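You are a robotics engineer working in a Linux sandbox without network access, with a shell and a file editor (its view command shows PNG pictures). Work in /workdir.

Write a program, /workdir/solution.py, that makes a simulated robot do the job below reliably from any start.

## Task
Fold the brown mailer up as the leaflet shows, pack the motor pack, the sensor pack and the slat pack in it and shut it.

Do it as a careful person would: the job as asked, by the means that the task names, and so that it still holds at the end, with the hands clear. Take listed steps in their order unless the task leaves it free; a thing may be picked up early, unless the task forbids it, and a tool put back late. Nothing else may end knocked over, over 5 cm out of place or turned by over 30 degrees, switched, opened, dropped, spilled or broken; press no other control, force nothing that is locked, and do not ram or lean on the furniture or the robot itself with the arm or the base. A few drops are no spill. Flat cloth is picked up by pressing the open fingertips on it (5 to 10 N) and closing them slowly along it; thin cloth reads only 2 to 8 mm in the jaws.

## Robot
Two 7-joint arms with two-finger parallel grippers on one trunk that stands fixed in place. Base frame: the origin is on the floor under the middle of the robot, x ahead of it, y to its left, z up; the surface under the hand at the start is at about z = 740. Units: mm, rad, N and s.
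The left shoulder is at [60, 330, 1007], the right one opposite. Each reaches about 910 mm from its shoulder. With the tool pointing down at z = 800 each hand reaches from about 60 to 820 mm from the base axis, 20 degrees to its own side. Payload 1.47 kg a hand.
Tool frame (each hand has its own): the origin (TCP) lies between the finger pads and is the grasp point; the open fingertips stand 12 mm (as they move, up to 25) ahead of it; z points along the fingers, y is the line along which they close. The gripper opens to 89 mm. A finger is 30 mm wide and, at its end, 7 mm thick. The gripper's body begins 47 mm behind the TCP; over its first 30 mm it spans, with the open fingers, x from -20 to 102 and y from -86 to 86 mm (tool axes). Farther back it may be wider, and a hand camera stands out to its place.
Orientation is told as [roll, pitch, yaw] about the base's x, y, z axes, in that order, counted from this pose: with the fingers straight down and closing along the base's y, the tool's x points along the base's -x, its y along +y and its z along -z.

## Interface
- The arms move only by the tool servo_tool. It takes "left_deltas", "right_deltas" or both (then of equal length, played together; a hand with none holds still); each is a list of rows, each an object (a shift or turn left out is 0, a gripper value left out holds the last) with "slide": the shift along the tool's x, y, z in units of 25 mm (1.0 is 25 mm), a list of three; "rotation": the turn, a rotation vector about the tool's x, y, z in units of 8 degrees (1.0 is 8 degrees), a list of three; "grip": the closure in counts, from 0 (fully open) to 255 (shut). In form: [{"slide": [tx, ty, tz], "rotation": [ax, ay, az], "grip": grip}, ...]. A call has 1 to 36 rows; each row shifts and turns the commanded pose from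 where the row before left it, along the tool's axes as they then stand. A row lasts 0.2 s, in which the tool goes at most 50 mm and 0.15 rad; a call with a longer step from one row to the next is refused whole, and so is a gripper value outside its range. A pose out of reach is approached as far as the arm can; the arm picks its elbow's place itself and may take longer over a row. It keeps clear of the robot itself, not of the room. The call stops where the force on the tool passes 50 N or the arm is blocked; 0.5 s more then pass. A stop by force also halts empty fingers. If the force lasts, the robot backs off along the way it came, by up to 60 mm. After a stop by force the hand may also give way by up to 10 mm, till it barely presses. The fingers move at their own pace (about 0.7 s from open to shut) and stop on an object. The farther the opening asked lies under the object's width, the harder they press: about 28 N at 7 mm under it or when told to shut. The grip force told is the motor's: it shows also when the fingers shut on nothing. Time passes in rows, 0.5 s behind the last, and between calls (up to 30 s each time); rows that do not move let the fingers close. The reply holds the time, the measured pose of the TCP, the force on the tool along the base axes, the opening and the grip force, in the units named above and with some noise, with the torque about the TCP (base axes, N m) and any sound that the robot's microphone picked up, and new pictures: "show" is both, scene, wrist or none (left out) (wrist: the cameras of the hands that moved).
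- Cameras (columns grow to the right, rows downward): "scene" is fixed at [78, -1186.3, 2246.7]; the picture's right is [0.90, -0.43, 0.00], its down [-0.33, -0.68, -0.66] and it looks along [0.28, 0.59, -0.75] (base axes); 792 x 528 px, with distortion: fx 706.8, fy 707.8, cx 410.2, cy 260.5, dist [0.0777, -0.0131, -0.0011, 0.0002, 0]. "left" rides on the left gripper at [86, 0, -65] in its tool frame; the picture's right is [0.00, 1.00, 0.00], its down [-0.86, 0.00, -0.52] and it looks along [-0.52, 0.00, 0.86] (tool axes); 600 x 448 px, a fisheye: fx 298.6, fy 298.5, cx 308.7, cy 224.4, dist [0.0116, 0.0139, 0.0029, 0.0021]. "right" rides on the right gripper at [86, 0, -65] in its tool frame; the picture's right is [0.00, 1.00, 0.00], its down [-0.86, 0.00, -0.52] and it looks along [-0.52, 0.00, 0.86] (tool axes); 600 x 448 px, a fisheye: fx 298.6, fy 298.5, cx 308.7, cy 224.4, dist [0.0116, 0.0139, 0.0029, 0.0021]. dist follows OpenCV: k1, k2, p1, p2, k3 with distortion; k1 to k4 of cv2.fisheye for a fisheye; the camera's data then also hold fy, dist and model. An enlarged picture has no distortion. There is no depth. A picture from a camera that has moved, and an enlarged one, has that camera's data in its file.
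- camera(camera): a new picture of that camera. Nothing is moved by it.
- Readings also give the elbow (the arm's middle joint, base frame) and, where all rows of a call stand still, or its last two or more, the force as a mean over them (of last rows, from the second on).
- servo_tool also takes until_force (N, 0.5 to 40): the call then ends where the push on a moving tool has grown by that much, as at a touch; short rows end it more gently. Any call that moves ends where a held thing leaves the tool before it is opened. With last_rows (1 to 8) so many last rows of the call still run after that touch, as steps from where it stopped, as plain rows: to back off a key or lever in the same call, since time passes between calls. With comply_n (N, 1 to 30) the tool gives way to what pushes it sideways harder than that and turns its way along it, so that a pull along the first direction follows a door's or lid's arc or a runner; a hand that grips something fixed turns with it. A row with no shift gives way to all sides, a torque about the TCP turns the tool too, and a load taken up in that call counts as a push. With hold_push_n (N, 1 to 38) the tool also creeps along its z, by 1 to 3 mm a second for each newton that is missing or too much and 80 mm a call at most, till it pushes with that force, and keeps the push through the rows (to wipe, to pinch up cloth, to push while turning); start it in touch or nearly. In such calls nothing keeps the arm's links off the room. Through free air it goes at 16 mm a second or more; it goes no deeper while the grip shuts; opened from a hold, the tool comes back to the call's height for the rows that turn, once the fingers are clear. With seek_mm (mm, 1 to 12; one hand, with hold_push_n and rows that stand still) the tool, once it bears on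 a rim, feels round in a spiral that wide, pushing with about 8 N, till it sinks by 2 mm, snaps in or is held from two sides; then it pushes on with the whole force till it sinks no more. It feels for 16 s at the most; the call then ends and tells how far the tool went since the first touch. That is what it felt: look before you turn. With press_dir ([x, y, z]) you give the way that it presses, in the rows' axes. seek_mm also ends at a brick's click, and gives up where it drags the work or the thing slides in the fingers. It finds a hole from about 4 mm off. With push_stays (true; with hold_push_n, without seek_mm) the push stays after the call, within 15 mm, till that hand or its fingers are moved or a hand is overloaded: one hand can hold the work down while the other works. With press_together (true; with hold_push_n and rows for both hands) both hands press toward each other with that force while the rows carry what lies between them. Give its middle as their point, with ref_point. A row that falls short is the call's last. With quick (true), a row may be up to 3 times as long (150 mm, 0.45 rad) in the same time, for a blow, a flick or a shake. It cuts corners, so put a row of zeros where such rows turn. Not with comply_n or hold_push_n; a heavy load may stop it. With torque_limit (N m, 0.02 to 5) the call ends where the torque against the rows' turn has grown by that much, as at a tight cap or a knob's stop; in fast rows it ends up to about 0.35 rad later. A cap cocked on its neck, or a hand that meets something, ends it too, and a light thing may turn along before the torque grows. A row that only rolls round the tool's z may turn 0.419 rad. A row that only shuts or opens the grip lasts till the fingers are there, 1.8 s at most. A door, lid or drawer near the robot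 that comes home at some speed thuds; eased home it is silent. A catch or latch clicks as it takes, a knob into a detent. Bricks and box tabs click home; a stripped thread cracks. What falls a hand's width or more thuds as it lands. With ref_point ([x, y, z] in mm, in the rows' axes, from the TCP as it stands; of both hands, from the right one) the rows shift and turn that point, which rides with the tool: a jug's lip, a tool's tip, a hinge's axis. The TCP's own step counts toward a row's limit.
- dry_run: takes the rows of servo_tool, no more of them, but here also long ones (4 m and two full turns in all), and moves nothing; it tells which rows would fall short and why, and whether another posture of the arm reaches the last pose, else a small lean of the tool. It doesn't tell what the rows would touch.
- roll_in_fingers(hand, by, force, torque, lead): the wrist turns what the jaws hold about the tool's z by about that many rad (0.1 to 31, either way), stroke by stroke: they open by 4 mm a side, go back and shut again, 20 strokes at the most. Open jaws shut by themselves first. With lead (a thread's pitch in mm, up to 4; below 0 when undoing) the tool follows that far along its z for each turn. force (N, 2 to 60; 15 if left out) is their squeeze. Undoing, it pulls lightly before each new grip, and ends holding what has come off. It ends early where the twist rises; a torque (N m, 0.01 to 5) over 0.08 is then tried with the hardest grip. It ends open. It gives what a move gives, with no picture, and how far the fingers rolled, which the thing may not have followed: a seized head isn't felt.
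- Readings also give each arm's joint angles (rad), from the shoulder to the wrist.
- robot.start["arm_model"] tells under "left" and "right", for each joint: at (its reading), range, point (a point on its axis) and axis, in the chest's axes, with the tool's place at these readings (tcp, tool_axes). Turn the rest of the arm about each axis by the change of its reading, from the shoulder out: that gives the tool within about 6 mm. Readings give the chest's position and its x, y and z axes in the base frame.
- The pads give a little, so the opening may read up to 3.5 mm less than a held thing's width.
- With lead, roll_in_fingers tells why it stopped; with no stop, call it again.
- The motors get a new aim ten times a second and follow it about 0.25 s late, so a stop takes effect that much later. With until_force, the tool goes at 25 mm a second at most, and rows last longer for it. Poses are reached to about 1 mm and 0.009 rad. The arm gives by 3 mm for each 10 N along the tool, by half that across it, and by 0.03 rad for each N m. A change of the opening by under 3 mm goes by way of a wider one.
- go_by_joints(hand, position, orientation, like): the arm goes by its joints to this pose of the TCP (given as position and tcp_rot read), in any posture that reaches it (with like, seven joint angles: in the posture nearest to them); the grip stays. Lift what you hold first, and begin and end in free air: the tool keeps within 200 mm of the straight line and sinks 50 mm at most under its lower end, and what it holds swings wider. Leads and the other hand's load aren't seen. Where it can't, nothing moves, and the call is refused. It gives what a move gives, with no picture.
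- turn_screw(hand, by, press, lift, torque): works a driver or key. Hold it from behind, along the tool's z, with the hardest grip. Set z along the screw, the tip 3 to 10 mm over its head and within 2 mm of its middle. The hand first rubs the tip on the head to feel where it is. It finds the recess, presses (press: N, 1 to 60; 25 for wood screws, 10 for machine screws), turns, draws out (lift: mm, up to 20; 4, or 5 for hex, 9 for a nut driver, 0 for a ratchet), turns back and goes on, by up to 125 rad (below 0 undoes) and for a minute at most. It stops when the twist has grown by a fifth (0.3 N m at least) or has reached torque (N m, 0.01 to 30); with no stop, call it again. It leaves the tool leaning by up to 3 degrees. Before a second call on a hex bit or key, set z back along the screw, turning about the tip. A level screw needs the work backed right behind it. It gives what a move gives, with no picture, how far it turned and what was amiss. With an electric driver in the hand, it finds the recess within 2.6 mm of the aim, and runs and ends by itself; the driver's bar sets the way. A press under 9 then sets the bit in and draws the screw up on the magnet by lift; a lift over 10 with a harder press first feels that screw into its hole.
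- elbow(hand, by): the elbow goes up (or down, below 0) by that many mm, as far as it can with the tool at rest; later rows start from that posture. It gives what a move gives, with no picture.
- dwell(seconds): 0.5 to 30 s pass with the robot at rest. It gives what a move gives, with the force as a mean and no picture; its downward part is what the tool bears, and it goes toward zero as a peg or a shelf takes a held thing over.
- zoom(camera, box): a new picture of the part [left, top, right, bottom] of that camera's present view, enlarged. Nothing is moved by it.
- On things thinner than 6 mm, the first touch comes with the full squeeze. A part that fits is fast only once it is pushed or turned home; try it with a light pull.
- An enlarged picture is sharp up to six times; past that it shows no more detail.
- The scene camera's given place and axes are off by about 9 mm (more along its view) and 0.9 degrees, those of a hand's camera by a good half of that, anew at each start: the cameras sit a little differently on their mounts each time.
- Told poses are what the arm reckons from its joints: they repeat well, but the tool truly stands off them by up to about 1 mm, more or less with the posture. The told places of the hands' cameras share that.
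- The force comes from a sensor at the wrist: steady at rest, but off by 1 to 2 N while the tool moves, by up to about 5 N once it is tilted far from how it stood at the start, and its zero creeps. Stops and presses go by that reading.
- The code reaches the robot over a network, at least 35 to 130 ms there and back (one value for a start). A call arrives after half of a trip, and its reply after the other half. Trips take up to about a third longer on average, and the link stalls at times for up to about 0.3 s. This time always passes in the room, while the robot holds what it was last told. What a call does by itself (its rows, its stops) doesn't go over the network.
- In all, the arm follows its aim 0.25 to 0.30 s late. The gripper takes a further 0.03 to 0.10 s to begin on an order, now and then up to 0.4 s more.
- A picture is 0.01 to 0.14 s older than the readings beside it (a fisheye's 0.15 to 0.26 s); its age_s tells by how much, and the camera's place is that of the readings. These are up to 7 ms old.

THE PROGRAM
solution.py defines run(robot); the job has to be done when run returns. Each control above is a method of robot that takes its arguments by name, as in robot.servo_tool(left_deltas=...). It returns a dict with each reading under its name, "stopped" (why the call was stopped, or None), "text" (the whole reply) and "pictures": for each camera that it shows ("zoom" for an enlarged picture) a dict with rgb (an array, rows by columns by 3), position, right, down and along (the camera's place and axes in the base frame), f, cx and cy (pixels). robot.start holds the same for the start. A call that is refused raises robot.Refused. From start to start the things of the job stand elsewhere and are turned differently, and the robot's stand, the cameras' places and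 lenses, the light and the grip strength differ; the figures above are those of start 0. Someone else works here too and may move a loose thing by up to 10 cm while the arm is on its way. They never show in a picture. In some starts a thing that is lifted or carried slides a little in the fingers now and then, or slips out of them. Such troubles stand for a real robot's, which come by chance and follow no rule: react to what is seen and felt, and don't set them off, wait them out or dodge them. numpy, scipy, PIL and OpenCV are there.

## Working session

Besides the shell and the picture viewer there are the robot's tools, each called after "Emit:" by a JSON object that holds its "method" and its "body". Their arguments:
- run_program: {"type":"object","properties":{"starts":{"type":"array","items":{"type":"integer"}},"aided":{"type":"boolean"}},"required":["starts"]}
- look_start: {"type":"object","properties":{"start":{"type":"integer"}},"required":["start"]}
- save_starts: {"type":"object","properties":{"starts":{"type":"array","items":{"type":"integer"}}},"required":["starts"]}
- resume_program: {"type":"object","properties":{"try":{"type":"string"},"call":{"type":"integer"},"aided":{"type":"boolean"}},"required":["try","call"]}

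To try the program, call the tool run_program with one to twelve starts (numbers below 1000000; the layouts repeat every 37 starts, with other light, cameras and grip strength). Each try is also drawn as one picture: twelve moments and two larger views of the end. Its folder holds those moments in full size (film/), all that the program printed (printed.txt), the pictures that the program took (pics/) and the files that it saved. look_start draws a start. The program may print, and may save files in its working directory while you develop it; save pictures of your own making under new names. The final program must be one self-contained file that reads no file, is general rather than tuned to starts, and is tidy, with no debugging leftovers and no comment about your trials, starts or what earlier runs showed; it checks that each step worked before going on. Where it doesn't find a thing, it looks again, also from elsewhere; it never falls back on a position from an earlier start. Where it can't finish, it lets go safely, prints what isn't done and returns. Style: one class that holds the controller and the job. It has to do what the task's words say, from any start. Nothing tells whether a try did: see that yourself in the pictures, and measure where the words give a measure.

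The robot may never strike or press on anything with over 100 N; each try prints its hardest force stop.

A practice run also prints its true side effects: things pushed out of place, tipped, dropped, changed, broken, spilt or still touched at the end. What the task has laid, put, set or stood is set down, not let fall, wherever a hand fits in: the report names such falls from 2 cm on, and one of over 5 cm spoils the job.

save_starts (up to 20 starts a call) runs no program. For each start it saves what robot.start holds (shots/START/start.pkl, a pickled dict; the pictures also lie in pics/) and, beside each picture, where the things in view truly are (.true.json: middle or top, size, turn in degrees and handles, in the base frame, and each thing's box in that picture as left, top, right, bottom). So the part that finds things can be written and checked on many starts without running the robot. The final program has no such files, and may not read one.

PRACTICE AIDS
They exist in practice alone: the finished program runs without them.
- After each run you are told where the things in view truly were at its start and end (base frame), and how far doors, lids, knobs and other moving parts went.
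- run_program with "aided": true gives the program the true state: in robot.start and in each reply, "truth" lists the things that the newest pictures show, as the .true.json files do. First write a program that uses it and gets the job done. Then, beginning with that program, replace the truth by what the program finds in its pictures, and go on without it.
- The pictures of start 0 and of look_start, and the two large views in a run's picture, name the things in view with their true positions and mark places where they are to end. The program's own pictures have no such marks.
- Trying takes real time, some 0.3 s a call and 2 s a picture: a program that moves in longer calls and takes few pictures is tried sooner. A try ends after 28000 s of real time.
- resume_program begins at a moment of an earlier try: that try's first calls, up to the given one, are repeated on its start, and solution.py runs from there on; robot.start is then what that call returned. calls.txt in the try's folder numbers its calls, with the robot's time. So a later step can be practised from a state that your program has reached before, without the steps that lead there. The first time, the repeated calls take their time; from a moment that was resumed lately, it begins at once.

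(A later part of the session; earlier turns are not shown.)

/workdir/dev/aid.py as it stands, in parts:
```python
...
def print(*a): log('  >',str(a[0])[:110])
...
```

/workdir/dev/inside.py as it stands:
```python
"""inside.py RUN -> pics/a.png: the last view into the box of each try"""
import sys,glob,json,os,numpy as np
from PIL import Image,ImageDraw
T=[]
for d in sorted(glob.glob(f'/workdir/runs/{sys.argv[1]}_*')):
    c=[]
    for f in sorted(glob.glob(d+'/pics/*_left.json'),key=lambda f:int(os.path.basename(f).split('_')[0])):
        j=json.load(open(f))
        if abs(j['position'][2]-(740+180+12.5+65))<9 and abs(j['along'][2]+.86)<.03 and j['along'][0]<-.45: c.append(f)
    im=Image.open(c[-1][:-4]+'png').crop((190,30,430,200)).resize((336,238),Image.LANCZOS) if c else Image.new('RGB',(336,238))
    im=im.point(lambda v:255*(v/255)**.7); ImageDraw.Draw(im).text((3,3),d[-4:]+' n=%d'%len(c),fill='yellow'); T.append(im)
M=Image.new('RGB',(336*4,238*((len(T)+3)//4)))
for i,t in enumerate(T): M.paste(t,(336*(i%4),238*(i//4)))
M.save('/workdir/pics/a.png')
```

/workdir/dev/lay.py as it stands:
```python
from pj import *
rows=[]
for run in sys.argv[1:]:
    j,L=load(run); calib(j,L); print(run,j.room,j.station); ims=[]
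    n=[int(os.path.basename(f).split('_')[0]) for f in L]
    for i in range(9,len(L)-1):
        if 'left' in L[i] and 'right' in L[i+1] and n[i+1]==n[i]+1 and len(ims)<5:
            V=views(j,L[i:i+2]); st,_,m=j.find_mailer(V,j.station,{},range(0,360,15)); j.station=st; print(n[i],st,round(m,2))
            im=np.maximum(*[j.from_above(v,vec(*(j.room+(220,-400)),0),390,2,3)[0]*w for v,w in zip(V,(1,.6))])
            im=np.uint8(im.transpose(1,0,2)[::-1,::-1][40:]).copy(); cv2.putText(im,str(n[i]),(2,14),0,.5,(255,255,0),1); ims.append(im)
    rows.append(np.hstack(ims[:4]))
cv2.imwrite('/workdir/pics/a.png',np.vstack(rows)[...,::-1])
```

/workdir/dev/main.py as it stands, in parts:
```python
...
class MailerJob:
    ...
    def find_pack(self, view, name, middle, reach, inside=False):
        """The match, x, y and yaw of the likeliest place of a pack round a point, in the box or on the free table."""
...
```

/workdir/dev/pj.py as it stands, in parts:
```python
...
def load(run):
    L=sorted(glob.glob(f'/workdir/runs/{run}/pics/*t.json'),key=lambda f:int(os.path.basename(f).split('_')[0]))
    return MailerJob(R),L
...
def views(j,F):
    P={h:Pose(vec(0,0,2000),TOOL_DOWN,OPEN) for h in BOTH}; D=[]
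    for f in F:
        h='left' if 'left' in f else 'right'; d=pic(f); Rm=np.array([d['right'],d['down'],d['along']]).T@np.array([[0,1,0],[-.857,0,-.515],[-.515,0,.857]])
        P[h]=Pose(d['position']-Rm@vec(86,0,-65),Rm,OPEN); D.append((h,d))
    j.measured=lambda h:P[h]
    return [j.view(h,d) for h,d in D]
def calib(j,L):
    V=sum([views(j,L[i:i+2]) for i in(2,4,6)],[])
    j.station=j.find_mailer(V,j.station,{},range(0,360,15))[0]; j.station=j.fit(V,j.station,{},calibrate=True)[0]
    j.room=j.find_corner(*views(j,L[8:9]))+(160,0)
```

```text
truly, parts that move: brown mailer left front ear turns from 90 (shut) to 0 (open) degrees: -0 at the start, -4.3 to 156.5 on the way, 89.5 at the end; brown mailer front wall turns from 90 (shut) to 0 (open) degrees: 0 at the start, 0 to 136.6 on the way, 87.3 at the end; brown mailer right front ear turns from 90 (shut) to 0 (open) degrees: -0 at the start, -4.3 to 159.2 on the way, 89.5 at the end; brown mailer left inner wall turns from 90 (shut) to 0 (open) degrees: 0 at the start, 0 to 104.3 on the way, 90.8 at the end; brown mailer left wall top turns from 90 (shut) to 0 (open) degrees: 0 at the start, -0.3 to 99.5 on the way, 88.5 at the end; brown mailer right outer wall turns from 90 (shut) to 0 (open) degrees: -0 at the start, -0.3 to 90.4 on the way, 89.5 at the end; brown mailer left outer wall turns from 90 (shut) to 0 (open) degrees: -0 at the start, -0.1 to 90.4 on the way, 89.5 at the end; brown mailer right wall top turns from 90 (shut) to 0 (open) degrees: 0 at the start, 0 to 99 on the way, 88.9 at the end
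Drawing back: the jaws did not close on the sensor pack.
The mailer is folded, packed and shut.

start 2065: the program ran to its end; ended at 945 s after 431 calls; force stops 0; side effects: none; picture: runs/078_start2065/film.png
truly, at the start (base frame, mm): brown mailer middle [592.0, -175.0, 741.0], turned -63.0 degrees; motor pack middle [422.0, 71.0, 753.0], turned 76.0 degrees; brown mailer inside top [595.0, -173.0, 743.0], turned -63.0 degrees; sensor pack middle [401.0, -47.0, 750.0], turned -45.0 degrees; slat pack middle [421.0, 179.0, 750.0], turned -167.0 degrees; brown mailer left front ear middle [468.0, -116.0, 741.0], turned to -0.0 degrees (shut 90.0, open 0.0); brown mailer front wall middle [517.0, -213.0, 741.0], turned to 0.0 degrees (shut 90.0, open 0.0); brown mailer left outer wall middle [537.0, -69.0, 741.0], turned to -0.0 degrees (shut 90.0, open 0.0); brown mailer left inner wall middle [507.0, -9.0, 741.0], turned to 0.0 degrees (shut 90.0, open 0.0); brown mailer right front ear middle [568.0, -309.0, 741.0], turned to -0.0 degrees (shut 90.0, open 0.0); folded pink t-shirt middle [650.0, 147.0, 771.0], turned -89.0 degrees; brown mailer left wall top middle [522.0, -39.0, 741.0], turned to 0.0 degrees (shut 90.0, open 0.0); folded pink t-shirt middle [658.0, 152.0, 750.0], turned -91.0 degrees; brown mailer right outer wall middle [646.0, -280.0, 741.0], turned to -0.0 degrees (shut 90.0, open 0.0); brown mailer left back ear middle [616.0, -40.0, 741.0], turned to 0.0 degrees (shut 90.0, open 0.0); brown mailer back wall middle [667.0, -136.0, 741.0], turned to -0.0 degrees (shut 90.0, open 0.0)
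truly, at the end (base frame, mm): brown mailer middle [446.0, 37.0, 741.0], turned 90.0 degrees; brown mailer lid middle [446.0, 37.0, 800.0], turned to 91.3 degrees (shut 90.0, open 0.0); brown mailer back wall middle [393.0, 37.0, 772.0], turned to 91.3 degrees (shut 90.0, open 0.0); brown mailer left wall top middle [447.0, -48.0, 803.0], turned to 89.6 degrees (shut 90.0, open 0.0); brown mailer right wall top middle [446.0, 122.0, 802.0], turned to 92.0 degrees (shut 90.0, open 0.0); brown mailer left lid wing middle [446.0, -37.0, 778.0], turned to 97.1 degrees (shut 90.0, open 0.0); brown mailer right lid wing middle [445.0, 113.0, 778.0], turned to 94.3 degrees (shut 90.0, open 0.0); brown mailer left inner wall middle [447.0, -44.0, 773.0], turned to 89.8 degrees (shut 90.0, open 0.0); brown mailer right inner wall middle [446.0, 119.0, 772.0], turned to 87.3 degrees (shut 90.0, open 0.0); brown mailer left outer wall middle [447.0, -51.0, 772.0], turned to 89.5 degrees (shut 90.0, open 0.0); brown mailer right outer wall middle [446.0, 126.0, 772.0], turned to 89.6 degrees (shut 90.0, open 0.0); brown mailer tuck flap middle [498.0, 38.0, 771.0], turned to 88.3 degrees (shut 90.0, open 0.0); brown mailer front wall middle [502.0, 38.0, 772.0], turned to 87.2 degrees (shut 90.0, open 0.0); brown mailer left front ear middle [479.0, -48.0, 772.0], turned to 89.5 degrees (shut 90.0, open 0.0); folded pink t-shirt middle [650.0, 159.0, 771.0], turned -96.0 degrees; motor clamp middle [500.0, 455.0, 758.0], turned -90.0 degrees
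truly, parts that move: brown mailer left front ear turns from 90 (shut) to 0 (open) degrees: -0 at the start, -2.8 to 156.3 on the way, 89.5 at the end; brown mailer front wall turns from 90 (shut) to 0 (open) degrees: 0 at the start, 0 to 135.8 on the way, 87.2 at the end; brown mailer left outer wall turns from 90 (shut) to 0 (open) degrees: -0 at the start, -0.1 to 90.5 on the way, 89.5 at the end; brown mailer left inner wall turns from 90 (shut) to 0 (open) degrees: 0 at the start, -0.4 to 109 on the way, 89.8 at the end; brown mailer right front ear turns from 90 (shut) to 0 (open) degrees: -0 at the start, -2.8 to 159.6 on the way, 89.5 at the end; brown mailer left wall top turns from 90 (shut) to 0 (open) degrees: 0 at the start, 0 to 99 on the way, 89.6 at the end; brown mailer right outer wall turns from 90 (shut) to 0 (open) degrees: -0 at the start, -0 to 90.4 on the way, 89.6 at the end; brown mailer left back ear turns from 90 (shut) to 0 (open) degrees: 0 at the start, -8.4 to 159.2 on the way, 89.5 at the end
The mailer is folded, packed and shut.

start 2067: the program ran to its end; ended at 955 s after 437 calls; force stops 0; side effects: none; picture: runs/078_start2067/film.png
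truly, at the start (base frame, mm): brown mailer middle [526.0, -247.0, 741.0], turned -114.0 degrees; motor pack middle [452.0, -14.0, 753.0], turned 164.0 degrees; brown mailer inside top [530.0, -249.0, 743.0], turned -114.0 degrees; sensor pack middle [395.0, -124.0, 750.0], turned 174.0 degrees; slat pack middle [429.0, 74.0, 750.0], turned 76.0 degrees; brown mailer right outer wall middle [477.0, -356.0, 741.0], turned to -0.0 degrees (shut 90.0, open 0.0); brown mailer right wall top middle [463.0, -387.0, 741.0], turned to 0.0 degrees (shut 90.0, open 0.0); brown mailer right back ear middle [557.0, -381.0, 741.0], turned to 0.0 degrees (shut 90.0, open 0.0); brown mailer right inner wall middle [449.0, -417.0, 741.0], turned to 0.0 degrees (shut 90.0, open 0.0); brown mailer right front ear middle [406.0, -312.0, 741.0], turned to -0.0 degrees (shut 90.0, open 0.0); brown mailer back wall middle [603.0, -282.0, 741.0], turned to -0.0 degrees (shut 90.0, open 0.0); brown mailer right lid wing middle [638.0, -407.0, 741.0], turned to 0.0 degrees (shut 90.0, open 0.0); brown mailer front wall middle [450.0, -213.0, 741.0], turned to 0.0 degrees (shut 90.0, open 0.0); brown mailer lid middle [679.0, -317.0, 741.0], turned to -0.0 degrees (shut 90.0, open 0.0); folded pink t-shirt middle [650.0, 97.0, 771.0], turned -89.0 degrees; folded pink t-shirt middle [658.0, 102.0, 750.0], turned -91.0 degrees
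truly, at the end (base frame, mm): brown mailer lid middle [452.0, -6.0, 800.0], turned to 91.3 degrees (shut 90.0, open 0.0); brown mailer back wall middle [399.0, -7.0, 772.0], turned to 91.3 degrees (shut 90.0, open 0.0); brown mailer left wall top middle [452.0, -91.0, 803.0], turned to 90.2 degrees (shut 90.0, open 0.0); brown mailer right wall top middle [451.0, 79.0, 802.0], turned to 90.8 degrees (shut 90.0, open 0.0); brown mailer right lid wing middle [450.0, 69.0, 778.0], turned to 95.5 degrees (shut 90.0, open 0.0); brown mailer left inner wall middle [452.0, -88.0, 773.0], turned to 89.1 degrees (shut 90.0, open 0.0); brown mailer right inner wall middle [451.0, 75.0, 772.0], turned to 88.6 degrees (shut 90.0, open 0.0); brown mailer left outer wall middle [452.0, -95.0, 772.0], turned to 89.5 degrees (shut 90.0, open 0.0); brown mailer right outer wall middle [451.0, 82.0, 772.0], turned to 89.5 degrees (shut 90.0, open 0.0); brown mailer tuck flap middle [503.0, -6.0, 771.0], turned to 88.3 degrees (shut 90.0, open 0.0); brown mailer front wall middle [507.0, -6.0, 772.0], turned to 88.0 degrees (shut 90.0, open 0.0); motor clamp middle [500.0, 405.0, 758.0], turned -90.0 degrees; folded pink t-shirt middle [650.0, 97.0, 771.0], turned -89.0 degrees; end sensor middle [570.0, 406.0, 754.0], turned -90.0 degrees; folded pink t-shirt middle [658.0, 102.0, 750.0], turned -91.0 degrees; black thumb nut middle [640.0, 415.0, 747.0], turned 90.0 degrees
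truly, parts that move: brown mailer right outer wall turns from 90 (shut) to 0 (open) degrees: -0 at the start, -0 to 90.4 on the way, 89.5 at the end; brown mailer right wall top turns from 90 (shut) to 0 (open) degrees: 0 at the start, 0 to 99.5 on the way, 90.8 at the end; brown mailer right back ear turns from 90 (shut) to 0 (open) degrees: 0 at the start, -1.3 to 148.6 on the way, 89.5 at the end; brown mailer right inner wall turns from 90 (shut) to 0 (open) degrees: 0 at the start, 0 to 105.7 on the way, 88.6 at the end; brown mailer right front ear turns from 90 (shut) to 0 (open) degrees: -0 at the start, -4.5 to 157.8 on the way, 89.5 at the end; brown mailer back wall turns from 90 (shut) to 0 (open) degrees: -0 at the start, -0 to 139.6 on the way, 91.3 at the end; brown mailer right lid wing turns from 90 (shut) to 0 (open) degrees: 0 at the start, 0 to 161.7 on the way, 95.5 at the end; brown mailer front wall turns from 90 (shut) to 0 (open) degrees: 0 at the start, 0 to 136.9 on the way, 88 at the end
Drawing back: the jaws did not close on the sensor pack.
The mailer is folded, packed and shut.

start 2068: the program ran to its end; ended at 942 s after 427 calls; force stops 0; side effects: none; picture: runs/078_start2068/film.png
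truly, at the start (base frame, mm): brown mailer middle [497.0, -179.0, 741.0], turned -116.0 degrees; motor pack middle [416.0, 23.0, 753.0], turned 0.0 degrees; brown mailer inside top [501.0, -181.0, 743.0], turned -116.0 degrees; sensor pack middle [426.0, 121.0, 750.0], turned -103.0 degrees; slat pack middle [420.0, 212.0, 750.0], turned 64.0 degrees; brown mailer front wall middle [421.0, -142.0, 741.0], turned to 0.0 degrees (shut 90.0, open 0.0); brown mailer right front ear middle [375.0, -240.0, 741.0], turned to -0.0 degrees (shut 90.0, open 0.0); brown mailer right outer wall middle [445.0, -286.0, 741.0], turned to -0.0 degrees (shut 90.0, open 0.0); brown mailer left front ear middle [470.0, -45.0, 741.0], turned to -0.0 degrees (shut 90.0, open 0.0); folded pink t-shirt middle [650.0, 147.0, 771.0], turned -89.0 degrees; brown mailer right wall top middle [430.0, -316.0, 741.0], turned to 0.0 degrees (shut 90.0, open 0.0); brown mailer left inner wall middle [579.0, -12.0, 741.0], turned to 0.0 degrees (shut 90.0, open 0.0); brown mailer back wall middle [573.0, -216.0, 741.0], turned to -0.0 degrees (shut 90.0, open 0.0); brown mailer left outer wall middle [549.0, -72.0, 741.0], turned to -0.0 degrees (shut 90.0, open 0.0); brown mailer left wall top middle [564.0, -42.0, 741.0], turned to 0.0 degrees (shut 90.0, open 0.0); brown mailer right back ear middle [524.0, -313.0, 741.0], turned to 0.0 degrees (shut 90.0, open 0.0)
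truly, at the end (base frame, mm): brown mailer lid middle [450.0, 40.0, 800.0], turned to 91.3 degrees (shut 90.0, open 0.0); brown mailer back wall middle [397.0, 41.0, 772.0], turned to 91.3 degrees (shut 90.0, open 0.0); brown mailer right wall top middle [452.0, 125.0, 802.0], turned to 90.7 degrees (shut 90.0, open 0.0); brown mailer left wall top middle [448.0, -45.0, 803.0], turned to 88.5 degrees (shut 90.0, open 0.0); brown mailer right lid wing middle [450.0, 114.0, 778.0], turned to 96.0 degrees (shut 90.0, open 0.0); brown mailer right inner wall middle [451.0, 121.0, 772.0], turned to 88.7 degrees (shut 90.0, open 0.0); brown mailer left inner wall middle [448.0, -42.0, 773.0], turned to 90.8 degrees (shut 90.0, open 0.0); brown mailer right outer wall middle [452.0, 128.0, 772.0], turned to 89.5 degrees (shut 90.0, open 0.0); brown mailer left outer wall middle [448.0, -49.0, 772.0], turned to 89.5 degrees (shut 90.0, open 0.0); brown mailer tuck flap middle [501.0, 39.0, 771.0], turned to 88.3 degrees (shut 90.0, open 0.0); brown mailer front wall middle [505.0, 39.0, 772.0], turned to 87.7 degrees (shut 90.0, open 0.0); folded pink t-shirt middle [650.0, 147.0, 771.0], turned -89.0 degrees; motor clamp middle [500.0, 455.0, 758.0], turned -90.0 degrees; folded pink t-shirt middle [658.0, 152.0, 750.0], turned -91.0 degrees; end sensor middle [570.0, 456.0, 754.0], turned -90.0 degrees; black thumb nut middle [640.0, 465.0, 747.0], turned 90.0 degrees
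truly, parts that move: brown mailer front wall turns from 90 (shut) to 0 (open) degrees: 0 at the start, 0 to 136.3 on the way, 87.7 at the end; brown mailer right front ear turns from 90 (shut) to 0 (open) degrees: -0 at the start, -3.7 to 158.8 on the way, 89.5 at the end; brown mailer right outer wall turns from 90 (shut) to 0 (open) degrees: -0 at the start, -0 to 90.4 on the way, 89.5 at the end; brown mailer left front ear turns from 90 (shut) to 0 (open) degrees: -0 at the start, -3.7 to 158.2 on the way, 89.5 at the end; brown mailer right wall top turns from 90 (shut) to 0 (open) degrees: 0 at the start, 0 to 98.8 on the way, 90.7 at the end; brown mailer left inner wall turns from 90 (shut) to 0 (open) degrees: 0 at the start, 0 to 108.9 on the way, 90.8 at the end; brown mailer back wall turns from 90 (shut) to 0 (open) degrees: -0 at the start, -0 to 140.3 on the way, 91.3 at the end; brown mailer left outer wall turns from 90 (shut) to 0 (open) degrees: -0 at the start, -0.1 to 90.4 on the way, 89.5 at the end
Drawing back: the jaws did not close on the sensor pack.
The mailer is folded, packed and shut.

start 2069: the program ran to its end; ended at 942 s after 417 calls; force stops 0; side effects: none; picture: runs/078_start2069/film.png
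truly, at the start (base frame, mm): brown mailer middle [564.0, -197.0, 741.0], turned -120.0 degrees; motor pack middle [434.0, 78.0, 753.0], turned 93.0 degrees; brown mailer inside top [568.0, -199.0, 743.0], turned -120.0 degrees; sensor pack middle [429.0, -39.0, 750.0], turned -125.0 degrees; slat pack middle [446.0, 181.0, 750.0], turned -82.0 degrees; folded pink t-shirt middle [650.0, 147.0, 771.0], turned -89.0 degrees; brown mailer right front ear middle [438.0, -250.0, 741.0], turned to -0.0 degrees (shut 90.0, open 0.0); folded pink t-shirt middle [658.0, 152.0, 750.0], turned -91.0 degrees; brown mailer front wall middle [491.0, -155.0, 741.0], turned to 0.0 degrees (shut 90.0, open 0.0); brown mailer right outer wall middle [505.0, -300.0, 741.0], turned to -0.0 degrees (shut 90.0, open 0.0); brown mailer right wall top middle [488.0, -329.0, 741.0], turned to 0.0 degrees (shut 90.0, open 0.0); brown mailer right inner wall middle [472.0, -358.0, 741.0], turned to 0.0 degrees (shut 90.0, open 0.0); brown mailer left front ear middle [546.0, -61.0, 741.0], turned to -0.0 degrees (shut 90.0, open 0.0); brown mailer right back ear middle [582.0, -332.0, 741.0], turned to 0.0 degrees (shut 90.0, open 0.0); brown mailer left inner wall middle [657.0, -35.0, 741.0], turned to 0.0 degrees (shut 90.0, open 0.0); brown mailer left wall top middle [640.0, -64.0, 741.0], turned to 0.0 degrees (shut 90.0, open 0.0)
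truly, at the end (base frame, mm): brown mailer middle [452.0, 40.0, 741.0], turned 90.0 degrees; brown mailer lid middle [452.0, 40.0, 800.0], turned to 91.3 degrees (shut 90.0, open 0.0); brown mailer back wall middle [399.0, 41.0, 772.0], turned to 91.3 degrees (shut 90.0, open 0.0); brown mailer right wall top middle [453.0, 125.0, 803.0], turned to 89.8 degrees (shut 90.0, open 0.0); brown mailer left wall top middle [451.0, -45.0, 802.0], turned to 90.7 degrees (shut 90.0, open 0.0); brown mailer right lid wing middle [452.0, 115.0, 778.0], turned to 95.2 degrees (shut 90.0, open 0.0); brown mailer right inner wall middle [453.0, 122.0, 773.0], turned to 89.5 degrees (shut 90.0, open 0.0); brown mailer right outer wall middle [453.0, 129.0, 772.0], turned to 89.5 degrees (shut 90.0, open 0.0); brown mailer left inner wall middle [451.0, -41.0, 772.0], turned to 88.6 degrees (shut 90.0, open 0.0); brown mailer left outer wall middle [451.0, -48.0, 772.0], turned to 89.5 degrees (shut 90.0, open 0.0); brown mailer tuck flap middle [504.0, 40.0, 771.0], turned to 88.3 degrees (shut 90.0, open 0.0); brown mailer front wall middle [507.0, 40.0, 772.0], turned to 88.5 degrees (shut 90.0, open 0.0); folded pink t-shirt middle [650.0, 147.0, 771.0], turned -89.0 degrees; motor clamp middle [500.0, 455.0, 758.0], turned -90.0 degrees; folded pink t-shirt middle [658.0, 152.0, 750.0], turned -91.0 degrees; end sensor middle [570.0, 456.0, 754.0], turned -90.0 degrees
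truly, parts that move: brown mailer right front ear turns from 90 (shut) to 0 (open) degrees: -0 at the start, -7.2 to 159.7 on the way, 89.5 at the end; brown mailer front wall turns from 90 (shut) to 0 (open) degrees: 0 at the start, 0 to 138.2 on the way, 88.5 at the end; brown mailer right outer wall turns from 90 (shut) to 0 (open) degrees: -0 at the start, -0 to 90.4 on the way, 89.5 at the end; brown mailer right wall top turns from 90 (shut) to 0 (open) degrees: 0 at the start, 0 to 99.3 on the way, 89.8 at the end; brown mailer right inner wall turns from 90 (shut) to 0 (open) degrees: 0 at the start, 0 to 105 on the way, 89.5 at the end; brown mailer left front ear turns from 90 (shut) to 0 (open) degrees: -0 at the start, -7.2 to 160.5 on the way, 89.5 at the end; brown mailer right back ear turns from 90 (shut) to 0 (open) degrees: 0 at the start, -1.2 to 147.2 on the way, 89.5 at the end; brown mailer left inner wall turns from 90 (shut) to 0 (open) degrees: 0 at the start, 0 to 109.3 on the way, 88.6 at the end
The mailer is folded, packed and shut.

start 2071: the program ran to its end; ended at 1000 s after 464 calls; force stops 0; side effects: none; picture: runs/078_start2071/film.png
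truly, at the start (base frame, mm): brown mailer middle [566.0, -161.0, 741.0], turned -122.0 degrees; motor pack middle [449.0, 157.0, 753.0], turned 3.0 degrees; brown mailer inside top [569.0, -163.0, 743.0], turned -122.0 degrees; sensor pack middle [397.0, 267.0, 750.0], turned 6.0 degrees; slat pack middle [416.0, 44.0, 750.0], turned 55.0 degrees; brown mailer right back ear middle [578.0, -297.0, 741.0], turned to 0.0 degrees (shut 90.0, open 0.0); brown mailer right outer wall middle [502.0, -261.0, 741.0], turned to -0.0 degrees (shut 90.0, open 0.0); brown mailer back wall middle [637.0, -206.0, 741.0], turned to -0.0 degrees (shut 90.0, open 0.0); brown mailer right wall top middle [484.0, -290.0, 741.0], turned to 0.0 degrees (shut 90.0, open 0.0); brown mailer right lid wing middle [654.0, -335.0, 741.0], turned to 0.0 degrees (shut 90.0, open 0.0); brown mailer right inner wall middle [466.0, -318.0, 741.0], turned to 0.0 degrees (shut 90.0, open 0.0); brown mailer right front ear middle [437.0, -208.0, 741.0], turned to -0.0 degrees (shut 90.0, open 0.0); brown mailer lid middle [707.0, -251.0, 741.0], turned to -0.0 degrees (shut 90.0, open 0.0); brown mailer front wall middle [495.0, -116.0, 741.0], turned to 0.0 degrees (shut 90.0, open 0.0); brown mailer left back ear middle [694.0, -114.0, 741.0], turned to 0.0 degrees (shut 90.0, open 0.0); brown mailer left outer wall middle [630.0, -61.0, 741.0], turned to -0.0 degrees (shut 90.0, open 0.0)
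truly, at the end (base frame, mm): brown mailer middle [446.0, 36.0, 741.0], turned 89.0 degrees; brown mailer lid middle [446.0, 36.0, 800.0], turned to 91.3 degrees (shut 90.0, open 0.0); brown mailer back wall middle [393.0, 37.0, 772.0], turned to 91.3 degrees (shut 90.0, open 0.0); brown mailer left wall top middle [445.0, -49.0, 803.0], turned to 88.5 degrees (shut 90.0, open 0.0); brown mailer right wall top middle [448.0, 121.0, 802.0], turned to 92.0 degrees (shut 90.0, open 0.0); brown mailer right lid wing middle [447.0, 111.0, 778.0], turned to 95.5 degrees (shut 90.0, open 0.0); brown mailer left inner wall middle [445.0, -45.0, 773.0], turned to 90.8 degrees (shut 90.0, open 0.0); brown mailer right inner wall middle [448.0, 118.0, 772.0], turned to 87.3 degrees (shut 90.0, open 0.0); brown mailer left outer wall middle [445.0, -52.0, 772.0], turned to 89.5 degrees (shut 90.0, open 0.0); brown mailer right outer wall middle [448.0, 125.0, 772.0], turned to 89.6 degrees (shut 90.0, open 0.0); brown mailer tuck flap middle [498.0, 35.0, 771.0], turned to 88.2 degrees (shut 90.0, open 0.0); brown mailer front wall middle [502.0, 35.0, 772.0], turned to 87.0 degrees (shut 90.0, open 0.0); folded pink t-shirt middle [650.0, 147.0, 771.0], turned -89.0 degrees; motor clamp middle [500.0, 455.0, 758.0], turned -90.0 degrees; folded pink t-shirt middle [658.0, 152.0, 750.0], turned -91.0 degrees; end sensor middle [570.0, 456.0, 754.0], turned -90.0 degrees
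truly, parts that move: brown mailer right back ear turns from 90 (shut) to 0 (open) degrees: 0 at the start, -1.2 to 151 on the way, 89.5 at the end; brown mailer right outer wall turns from 90 (shut) to 0 (open) degrees: -0 at the start, -0 to 90.4 on the way, 89.6 at the end; brown mailer back wall turns from 90 (shut) to 0 (open) degrees: -0 at the start, -0 to 140.2 on the way, 91.3 at the end; brown mailer right wall top turns from 90 (shut) to 0 (open) degrees: 0 at the start, 0 to 99.3 on the way, 92 at the end; brown mailer right lid wing turns from 90 (shut) to 0 (open) degrees: 0 at the start, 0 to 162.4 on the way, 95.5 at the end; brown mailer right inner wall turns from 90 (shut) to 0 (open) degrees: 0 at the start, 0 to 109 on the way, 87.3 at the end; brown mailer right front ear turns from 90 (shut) to 0 (open) degrees: -0 at the start, -3 to 158.6 on the way, 89.5 at the end; brown mailer lid turns from 90 (shut) to 0 (open) degrees: -0 at the start, -2.8 to 91.3 on the way, 91.3 at the end
Drawing back: the jaws did not close on the motor pack.
The mailer is folded, packed and shut.

start 2084: the program ran to its end; ended at 928 s after 406 calls; force stops 0; side effects: none; picture: runs/078_start2084/film.png
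truly, at the start (base frame, mm): brown mailer middle [590.0, -333.0, 741.0], turned -105.0 degrees; motor pack middle [455.0, 160.0, 753.0], turned -135.0 degrees; brown mailer inside top [594.0, -334.0, 743.0], turned -105.0 degrees; sensor pack middle [412.0, 78.0, 750.0], turned 90.0 degrees; slat pack middle [428.0, -192.0, 750.0], turned 130.0 degrees; folded pink t-shirt middle [650.0, 47.0, 771.0], turned -89.0 degrees; brown mailer right front ear middle [482.0, -416.0, 741.0], turned to -0.0 degrees (shut 90.0, open 0.0); folded pink t-shirt middle [658.0, 52.0, 750.0], turned -91.0 degrees; brown mailer front wall middle [509.0, -311.0, 741.0], turned to 0.0 degrees (shut 90.0, open 0.0); brown mailer right outer wall middle [559.0, -448.0, 741.0], turned to -0.0 degrees (shut 90.0, open 0.0); brown mailer right wall top middle [550.0, -481.0, 741.0], turned to 0.0 degrees (shut 90.0, open 0.0); brown mailer right inner wall middle [542.0, -513.0, 741.0], turned to 0.0 degrees (shut 90.0, open 0.0); brown mailer left front ear middle [538.0, -206.0, 741.0], turned to -0.0 degrees (shut 90.0, open 0.0); brown mailer left inner wall middle [639.0, -153.0, 741.0], turned to 0.0 degrees (shut 90.0, open 0.0); brown mailer left wall top middle [630.0, -185.0, 741.0], turned to 0.0 degrees (shut 90.0, open 0.0); brown mailer right back ear middle [642.0, -460.0, 741.0], turned to 0.0 degrees (shut 90.0, open 0.0)
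truly, at the end (base frame, mm): brown mailer middle [453.0, -57.0, 741.0], turned 92.0 degrees; brown mailer lid middle [453.0, -57.0, 800.0], turned to 91.3 degrees (shut 90.0, open 0.0); brown mailer back wall middle [400.0, -59.0, 772.0], turned to 91.3 degrees (shut 90.0, open 0.0); brown mailer left wall top middle [456.0, -142.0, 803.0], turned to 88.2 degrees (shut 90.0, open 0.0); brown mailer right wall top middle [451.0, 28.0, 802.0], turned to 91.3 degrees (shut 90.0, open 0.0); brown mailer left lid wing middle [455.0, -133.0, 778.0], turned to 94.5 degrees (shut 90.0, open 0.0); brown mailer right lid wing middle [450.0, 18.0, 778.0], turned to 94.1 degrees (shut 90.0, open 0.0); brown mailer left inner wall middle [456.0, -139.0, 773.0], turned to 91.1 degrees (shut 90.0, open 0.0); brown mailer right inner wall middle [451.0, 24.0, 772.0], turned to 88.0 degrees (shut 90.0, open 0.0); brown mailer left outer wall middle [456.0, -146.0, 772.0], turned to 89.5 degrees (shut 90.0, open 0.0); brown mailer right outer wall middle [451.0, 31.0, 772.0], turned to 89.5 degrees (shut 90.0, open 0.0); brown mailer tuck flap middle [505.0, -56.0, 771.0], turned to 88.2 degrees (shut 90.0, open 0.0); brown mailer front wall middle [509.0, -56.0, 772.0], turned to 87.1 degrees (shut 90.0, open 0.0); brown mailer left front ear middle [487.0, -141.0, 772.0], turned to 89.5 degrees (shut 90.0, open 0.0); folded pink t-shirt middle [652.0, 47.0, 771.0], turned -88.0 degrees; motor clamp middle [500.0, 355.0, 758.0], turned -90.0 degrees
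truly, parts that move: brown mailer right front ear turns from 90 (shut) to 0 (open) degrees: -0 at the start, -5.8 to 161 on the way, 89.5 at the end; brown mailer front wall turns from 90 (shut) to 0 (open) degrees: 0 at the start, 0 to 137.4 on the way, 87.1 at the end; brown mailer right outer wall turns from 90 (shut) to 0 (open) degrees: -0 at the start, -0 to 90.4 on the way, 89.5 at the end; brown mailer right wall top turns from 90 (shut) to 0 (open) degrees: 0 at the start, 0 to 99.5 on the way, 91.3 at the end; brown mailer right inner wall turns from 90 (shut) to 0 (open) degrees: 0 at the start, 0 to 108.9 on the way, 88 at the end; brown mailer left front ear turns from 90 (shut) to 0 (open) degrees: -0 at the start, -5.8 to 157.8 on the way, 89.5 at the end; brown mailer left inner wall turns from 90 (shut) to 0 (open) degrees: 0 at the start, -0.7 to 108.9 on the way, 91.1 at the end; brown mailer left wall top turns from 90 (shut) to 0 (open) degrees: 0 at the start, -0.9 to 99.5 on the way, 88.2 at the end
The mailer is folded, packed and shut.

start 2089: the program ran to its end; ended at 951 s after 426 calls; force stops 0; side effects: none; picture: runs/078_start2089/film.png
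truly, at the start (base frame, mm): brown mailer middle [599.0, -153.0, 741.0], turned 116.0 degrees; motor pack middle [436.0, 80.0, 753.0], turned 79.0 degrees; brown mailer inside top [596.0, -155.0, 743.0], turned 116.0 degrees; sensor pack middle [413.0, 160.0, 750.0], turned -64.0 degrees; slat pack middle [397.0, 237.0, 750.0], turned -53.0 degrees; brown mailer lid middle [449.0, -228.0, 741.0], turned to -0.0 degrees (shut 90.0, open 0.0); brown mailer right lid wing middle [405.0, -139.0, 741.0], turned to 0.0 degrees (shut 90.0, open 0.0); brown mailer tuck flap middle [378.0, -263.0, 741.0], turned to -0.0 degrees (shut 90.0, open 0.0); brown mailer back wall middle [524.0, -191.0, 741.0], turned to -0.0 degrees (shut 90.0, open 0.0); brown mailer right back ear middle [477.0, -93.0, 741.0], turned to 0.0 degrees (shut 90.0, open 0.0); brown mailer left lid wing middle [493.0, -317.0, 741.0], turned to 0.0 degrees (shut 90.0, open 0.0); brown mailer left back ear middle [573.0, -288.0, 741.0], turned to 0.0 degrees (shut 90.0, open 0.0); brown mailer right inner wall middle [517.0, 13.0, 741.0], turned to 0.0 degrees (shut 90.0, open 0.0); brown mailer right outer wall middle [547.0, -47.0, 741.0], turned to -0.0 degrees (shut 90.0, open 0.0); folded pink t-shirt middle [650.0, 147.0, 771.0], turned -89.0 degrees; brown mailer right wall top middle [532.0, -16.0, 741.0], turned to 0.0 degrees (shut 90.0, open 0.0)
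truly, at the end (base frame, mm): brown mailer lid middle [455.0, 39.0, 800.0], turned to 91.3 degrees (shut 90.0, open 0.0); brown mailer back wall middle [402.0, 38.0, 772.0], turned to 91.3 degrees (shut 90.0, open 0.0); brown mailer right wall top middle [454.0, 125.0, 802.0], turned to 91.2 degrees (shut 90.0, open 0.0); brown mailer left wall top middle [457.0, -46.0, 802.0], turned to 90.9 degrees (shut 90.0, open 0.0); brown mailer right lid wing middle [453.0, 115.0, 778.0], turned to 94.0 degrees (shut 90.0, open 0.0); brown mailer right inner wall middle [454.0, 121.0, 772.0], turned to 88.1 degrees (shut 90.0, open 0.0); brown mailer left inner wall middle [457.0, -42.0, 772.0], turned to 88.4 degrees (shut 90.0, open 0.0); brown mailer right outer wall middle [453.0, 128.0, 772.0], turned to 89.5 degrees (shut 90.0, open 0.0); brown mailer left outer wall middle [457.0, -49.0, 772.0], turned to 89.5 degrees (shut 90.0, open 0.0); brown mailer tuck flap middle [507.0, 41.0, 771.0], turned to 88.3 degrees (shut 90.0, open 0.0); brown mailer front wall middle [510.0, 41.0, 772.0], turned to 88.0 degrees (shut 90.0, open 0.0); folded pink t-shirt middle [650.0, 147.0, 771.0], turned -89.0 degrees; motor clamp middle [500.0, 455.0, 758.0], turned -90.0 degrees; folded pink t-shirt middle [658.0, 152.0, 750.0], turned -91.0 degrees; end sensor middle [570.0, 456.0, 754.0], turned -90.0 degrees; black thumb nut middle [640.0, 465.0, 747.0], turned 90.0 degrees
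truly, parts that move: brown mailer lid turns from 90 (shut) to 0 (open) degrees: -0 at the start, -3.2 to 91.3 on the way, 91.3 at the end; brown mailer right lid wing turns from 90 (shut) to 0 (open) degrees: 0 at the start, 0 to 159.8 on the way, 94 at the end; brown mailer tuck flap turns from 90 (shut) to 0 (open) degrees: -0 at the start, -0 to 103.1 on the way, 88.3 at the end; brown mailer back wall turns from 90 (shut) to 0 (open) degrees: -0 at the start, -0 to 139.8 on the way, 91.3 at the end; brown mailer right back ear turns from 90 (shut) to 0 (open) degrees: 0 at the start, -1.1 to 148.5 on the way, 89.5 at the end; brown mailer left lid wing turns from 90 (shut) to 0 (open) degrees: 0 at the start, 0 to 161.8 on the way, 95.1 at the end; brown mailer left back ear turns from 90 (shut) to 0 (open) degrees: 0 at the start, -7.5 to 156.2 on the way, 89.5 at the end; brown mailer right inner wall turns from 90 (shut) to 0 (open) degrees: 0 at the start, 0 to 104.9 on the way, 88.1 at the end
The mailer is folded, packed and shut.

start 2095: the program ran to its end; ended at 923 s after 418 calls; force stops 0; side effects: none; picture: runs/078_start2095/film.png
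truly, at the start (base frame, mm): brown mailer middle [486.0, -220.0, 741.0], turned -120.0 degrees; motor pack middle [451.0, 96.0, 753.0], turned -64.0 degrees; brown mailer inside top [490.0, -222.0, 743.0], turned -120.0 degrees; sensor pack middle [466.0, 183.0, 750.0], turned -133.0 degrees; slat pack middle [440.0, 250.0, 750.0], turned -89.0 degrees; brown mailer back wall middle [560.0, -262.0, 741.0], turned to -0.0 degrees (shut 90.0, open 0.0); brown mailer lid middle [631.0, -304.0, 741.0], turned to -0.0 degrees (shut 90.0, open 0.0); brown mailer left back ear middle [613.0, -167.0, 741.0], turned to 0.0 degrees (shut 90.0, open 0.0); brown mailer left lid wing middle [681.0, -218.0, 741.0], turned to 0.0 degrees (shut 90.0, open 0.0); brown mailer left outer wall middle [546.0, -117.0, 741.0], turned to -0.0 degrees (shut 90.0, open 0.0); brown mailer right back ear middle [504.0, -355.0, 741.0], turned to 0.0 degrees (shut 90.0, open 0.0); brown mailer right lid wing middle [582.0, -390.0, 741.0], turned to 0.0 degrees (shut 90.0, open 0.0); brown mailer tuck flap middle [700.0, -343.0, 741.0], turned to -0.0 degrees (shut 90.0, open 0.0); brown mailer left wall top middle [563.0, -87.0, 741.0], turned to 0.0 degrees (shut 90.0, open 0.0); brown mailer right outer wall middle [427.0, -322.0, 741.0], turned to -0.0 degrees (shut 90.0, open 0.0); brown mailer front wall middle [413.0, -177.0, 741.0], turned to 0.0 degrees (shut 90.0, open 0.0)
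truly, at the end (base frame, mm): brown mailer lid middle [457.0, 38.0, 800.0], turned to 91.3 degrees (shut 90.0, open 0.0); brown mailer back wall middle [404.0, 36.0, 772.0], turned to 91.3 degrees (shut 90.0, open 0.0); brown mailer left wall top middle [460.0, -47.0, 803.0], turned to 89.9 degrees (shut 90.0, open 0.0); brown mailer right wall top middle [454.0, 123.0, 802.0], turned to 91.8 degrees (shut 90.0, open 0.0); brown mailer left lid wing middle [459.0, -38.0, 778.0], turned to 92.2 degrees (shut 90.0, open 0.0); brown mailer right lid wing middle [454.0, 114.0, 778.0], turned to 92.5 degrees (shut 90.0, open 0.0); brown mailer left inner wall middle [460.0, -43.0, 773.0], turned to 89.4 degrees (shut 90.0, open 0.0); brown mailer right inner wall middle [455.0, 120.0, 772.0], turned to 87.6 degrees (shut 90.0, open 0.0); brown mailer left outer wall middle [461.0, -50.0, 772.0], turned to 89.5 degrees (shut 90.0, open 0.0); brown mailer right outer wall middle [454.0, 127.0, 772.0], turned to 89.5 degrees (shut 90.0, open 0.0); brown mailer tuck flap middle [509.0, 40.0, 771.0], turned to 88.3 degrees (shut 90.0, open 0.0); brown mailer front wall middle [513.0, 40.0, 772.0], turned to 87.6 degrees (shut 90.0, open 0.0); folded pink t-shirt middle [650.0, 147.0, 771.0], turned -89.0 degrees; motor clamp middle [500.0, 455.0, 758.0], turned -90.0 degrees; folded pink t-shirt middle [658.0, 152.0, 750.0], turned -91.0 degrees; end sensor middle [570.0, 456.0, 754.0], turned -90.0 degrees
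truly, parts that move: brown mailer back wall turns from 90 (shut) to 0 (open) degrees: -0 at the start, -0 to 139.4 on the way, 91.3 at the end; brown mailer lid turns from 90 (shut) to 0 (open) degrees: -0 at the start, -3 to 91.3 on the way, 91.3 at the end; brown mailer left back ear turns from 90 (shut) to 0 (open) degrees: 0 at the start, -6.8 to 151.9 on the way, 89.5 at the end; brown mailer left lid wing turns from 90 (shut) to 0 (open) degrees: 0 at the start, 0 to 157.2 on the way, 92.2 at the end; brown mailer left outer wall turns from 90 (shut) to 0 (open) degrees: -0 at the start, -0.1 to 90.4 on the way, 89.5 at the end; brown mailer right back ear turns from 90 (shut) to 0 (open) degrees: 0 at the start, -1.2 to 149.4 on the way, 89.5 at the end; brown mailer right lid wing turns from 90 (shut) to 0 (open) degrees: 0 at the start, 0 to 157.3 on the way, 92.5 at the end; brown mailer tuck flap turns from 90 (shut) to 0 (open) degrees: -0 at the start, -0 to 101.7 on the way, 88.3 at the end
The mailer is folded, packed and shut.

start 2107: the program ran to its end; ended at 966 s after 436 calls; force stops 0; side effects: none; picture: runs/078_start2107/film.png
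truly, at the start (base frame, mm): brown mailer middle [561.0, -185.0, 741.0], turned -141.0 degrees; motor pack middle [448.0, 25.0, 753.0], turned 15.0 degrees; brown mailer inside top [564.0, -189.0, 743.0], turned -141.0 degrees; sensor pack middle [446.0, 212.0, 750.0], turned 126.0 degrees; slat pack middle [456.0, 120.0, 750.0], turned 81.0 degrees; brown mailer right front ear middle [424.0, -189.0, 741.0], turned to -0.0 degrees (shut 90.0, open 0.0); brown mailer right wall top middle [442.0, -282.0, 741.0], turned to 0.0 degrees (shut 90.0, open 0.0); brown mailer right inner wall middle [416.0, -303.0, 741.0], turned to 0.0 degrees (shut 90.0, open 0.0); brown mailer right outer wall middle [469.0, -260.0, 741.0], turned to -0.0 degrees (shut 90.0, open 0.0); folded pink t-shirt middle [650.0, 147.0, 771.0], turned -89.0 degrees; brown mailer right back ear middle [529.0, -318.0, 741.0], turned to 0.0 degrees (shut 90.0, open 0.0); brown mailer front wall middle [508.0, -120.0, 741.0], turned to 0.0 degrees (shut 90.0, open 0.0); folded pink t-shirt middle [658.0, 152.0, 750.0], turned -91.0 degrees; brown mailer back wall middle [614.0, -251.0, 741.0], turned to -0.0 degrees (shut 90.0, open 0.0); brown mailer right lid wing middle [589.0, -378.0, 741.0], turned to 0.0 degrees (shut 90.0, open 0.0); brown mailer left front ear middle [593.0, -52.0, 741.0], turned to -0.0 degrees (shut 90.0, open 0.0)
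truly, at the end (base frame, mm): brown mailer middle [444.0, 38.0, 741.0], turned 91.0 degrees; brown mailer lid middle [444.0, 38.0, 800.0], turned to 91.3 degrees (shut 90.0, open 0.0); brown mailer back wall middle [391.0, 37.0, 772.0], turned to 91.3 degrees (shut 90.0, open 0.0); brown mailer left wall top middle [445.0, -48.0, 803.0], turned to 88.2 degrees (shut 90.0, open 0.0); brown mailer right wall top middle [443.0, 123.0, 802.0], turned to 91.9 degrees (shut 90.0, open 0.0); brown mailer right lid wing middle [442.0, 112.0, 778.0], turned to 96.2 degrees (shut 90.0, open 0.0); brown mailer left inner wall middle [445.0, -44.0, 773.0], turned to 91.1 degrees (shut 90.0, open 0.0); brown mailer right inner wall middle [443.0, 119.0, 772.0], turned to 87.4 degrees (shut 90.0, open 0.0); brown mailer left outer wall middle [446.0, -51.0, 772.0], turned to 89.5 degrees (shut 90.0, open 0.0); brown mailer right outer wall middle [443.0, 126.0, 772.0], turned to 89.6 degrees (shut 90.0, open 0.0); brown mailer tuck flap middle [496.0, 38.0, 771.0], turned to 88.3 degrees (shut 90.0, open 0.0); brown mailer front wall middle [499.0, 38.0, 772.0], turned to 87.4 degrees (shut 90.0, open 0.0); brown mailer left front ear middle [477.0, -47.0, 772.0], turned to 89.5 degrees (shut 90.0, open 0.0); folded pink t-shirt middle [650.0, 147.0, 771.0], turned -89.0 degrees; motor clamp middle [500.0, 455.0, 758.0], turned -90.0 degrees; folded pink t-shirt middle [658.0, 152.0, 750.0], turned -91.0 degrees
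truly, parts that move: brown mailer right front ear turns from 90 (shut) to 0 (open) degrees: -0 at the start, -1.3 to 157.5 on the way, 89.5 at the end; brown mailer right wall top turns from 90 (shut) to 0 (open) degrees: 0 at the start, 0 to 99.3 on the way, 91.9 at the end; brown mailer right inner wall turns from 90 (shut) to 0 (open) degrees: 0 at the start, 0 to 108.9 on the way, 87.4 at the end; brown mailer right outer wall turns from 90 (shut) to 0 (open) degrees: -0 at the start, -0.2 to 90.4 on the way, 89.6 at the end; brown mailer right back ear turns from 90 (shut) to 0 (open) degrees: 0 at the start, -1.2 to 151.3 on the way, 89.5 at the end; brown mailer front wall turns from 90 (shut) to 0 (open) degrees: 0 at the start, 0 to 135 on the way, 87.4 at the end; brown mailer back wall turns from 90 (shut) to 0 (open) degrees: -0 at the start, -0 to 140.1 on the way, 91.3 at the end; brown mailer right lid wing turns from 90 (shut) to 0 (open) degrees: 0 at the start, 0 to 163.4 on the way, 96.2 at the end
Drawing back: the jaws did not close on the motor pack.
The mailer is folded, packed and shut.
```

```bash
cd /workdir; python3 dev/inside.py 078 >/dev/null 2>&1; cp pics/a.png pics/b.png; cd dev && python3 - <<'E'
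from pj import *
j,L=load('077_start2056'); calib(j,L)
for n in('329','332','344'):
    v,=views(j,[f for f in L if os.path.basename(f).startswith(n)]); r=j.find_pack(v,'sensor pack',j.room+(100,-150),400); print(n,'%.2f'%r[0],r[1:])
E
python3 lay.py 078_start2051 078_start2065
```

```text
329 0.36 [545. 333.  90.]
332 0.39 [544. 333.  90.]
344 0.38 [546. 333.  90.]
078_start2051 [356. 192.] [ 604.9 -276.4  290.9]
82 [ 604.9 -276.4  290.8] 0.02
95 [ 467.8 -205.6  249.6] 0.03
105 [ 432.5 -208.3  263.1] 0.02
123 [ 433.1 -206.7  262.8] 0.21
137 [ 435.  -209.3  442.6] 0.38
078_start2065 [354. 288.] [ 592.1 -175.8  297.2]
80 [ 592.  -175.7  297.2] 0.02
93 [ 461.1 -121.6  259.3] 0.02
103 [ 429.4 -131.6  271.4] 0.02
122 [ 430.2 -130.3  271.3] 0.2
136 [ 431.3 -130.7  451.1] 0.35
```

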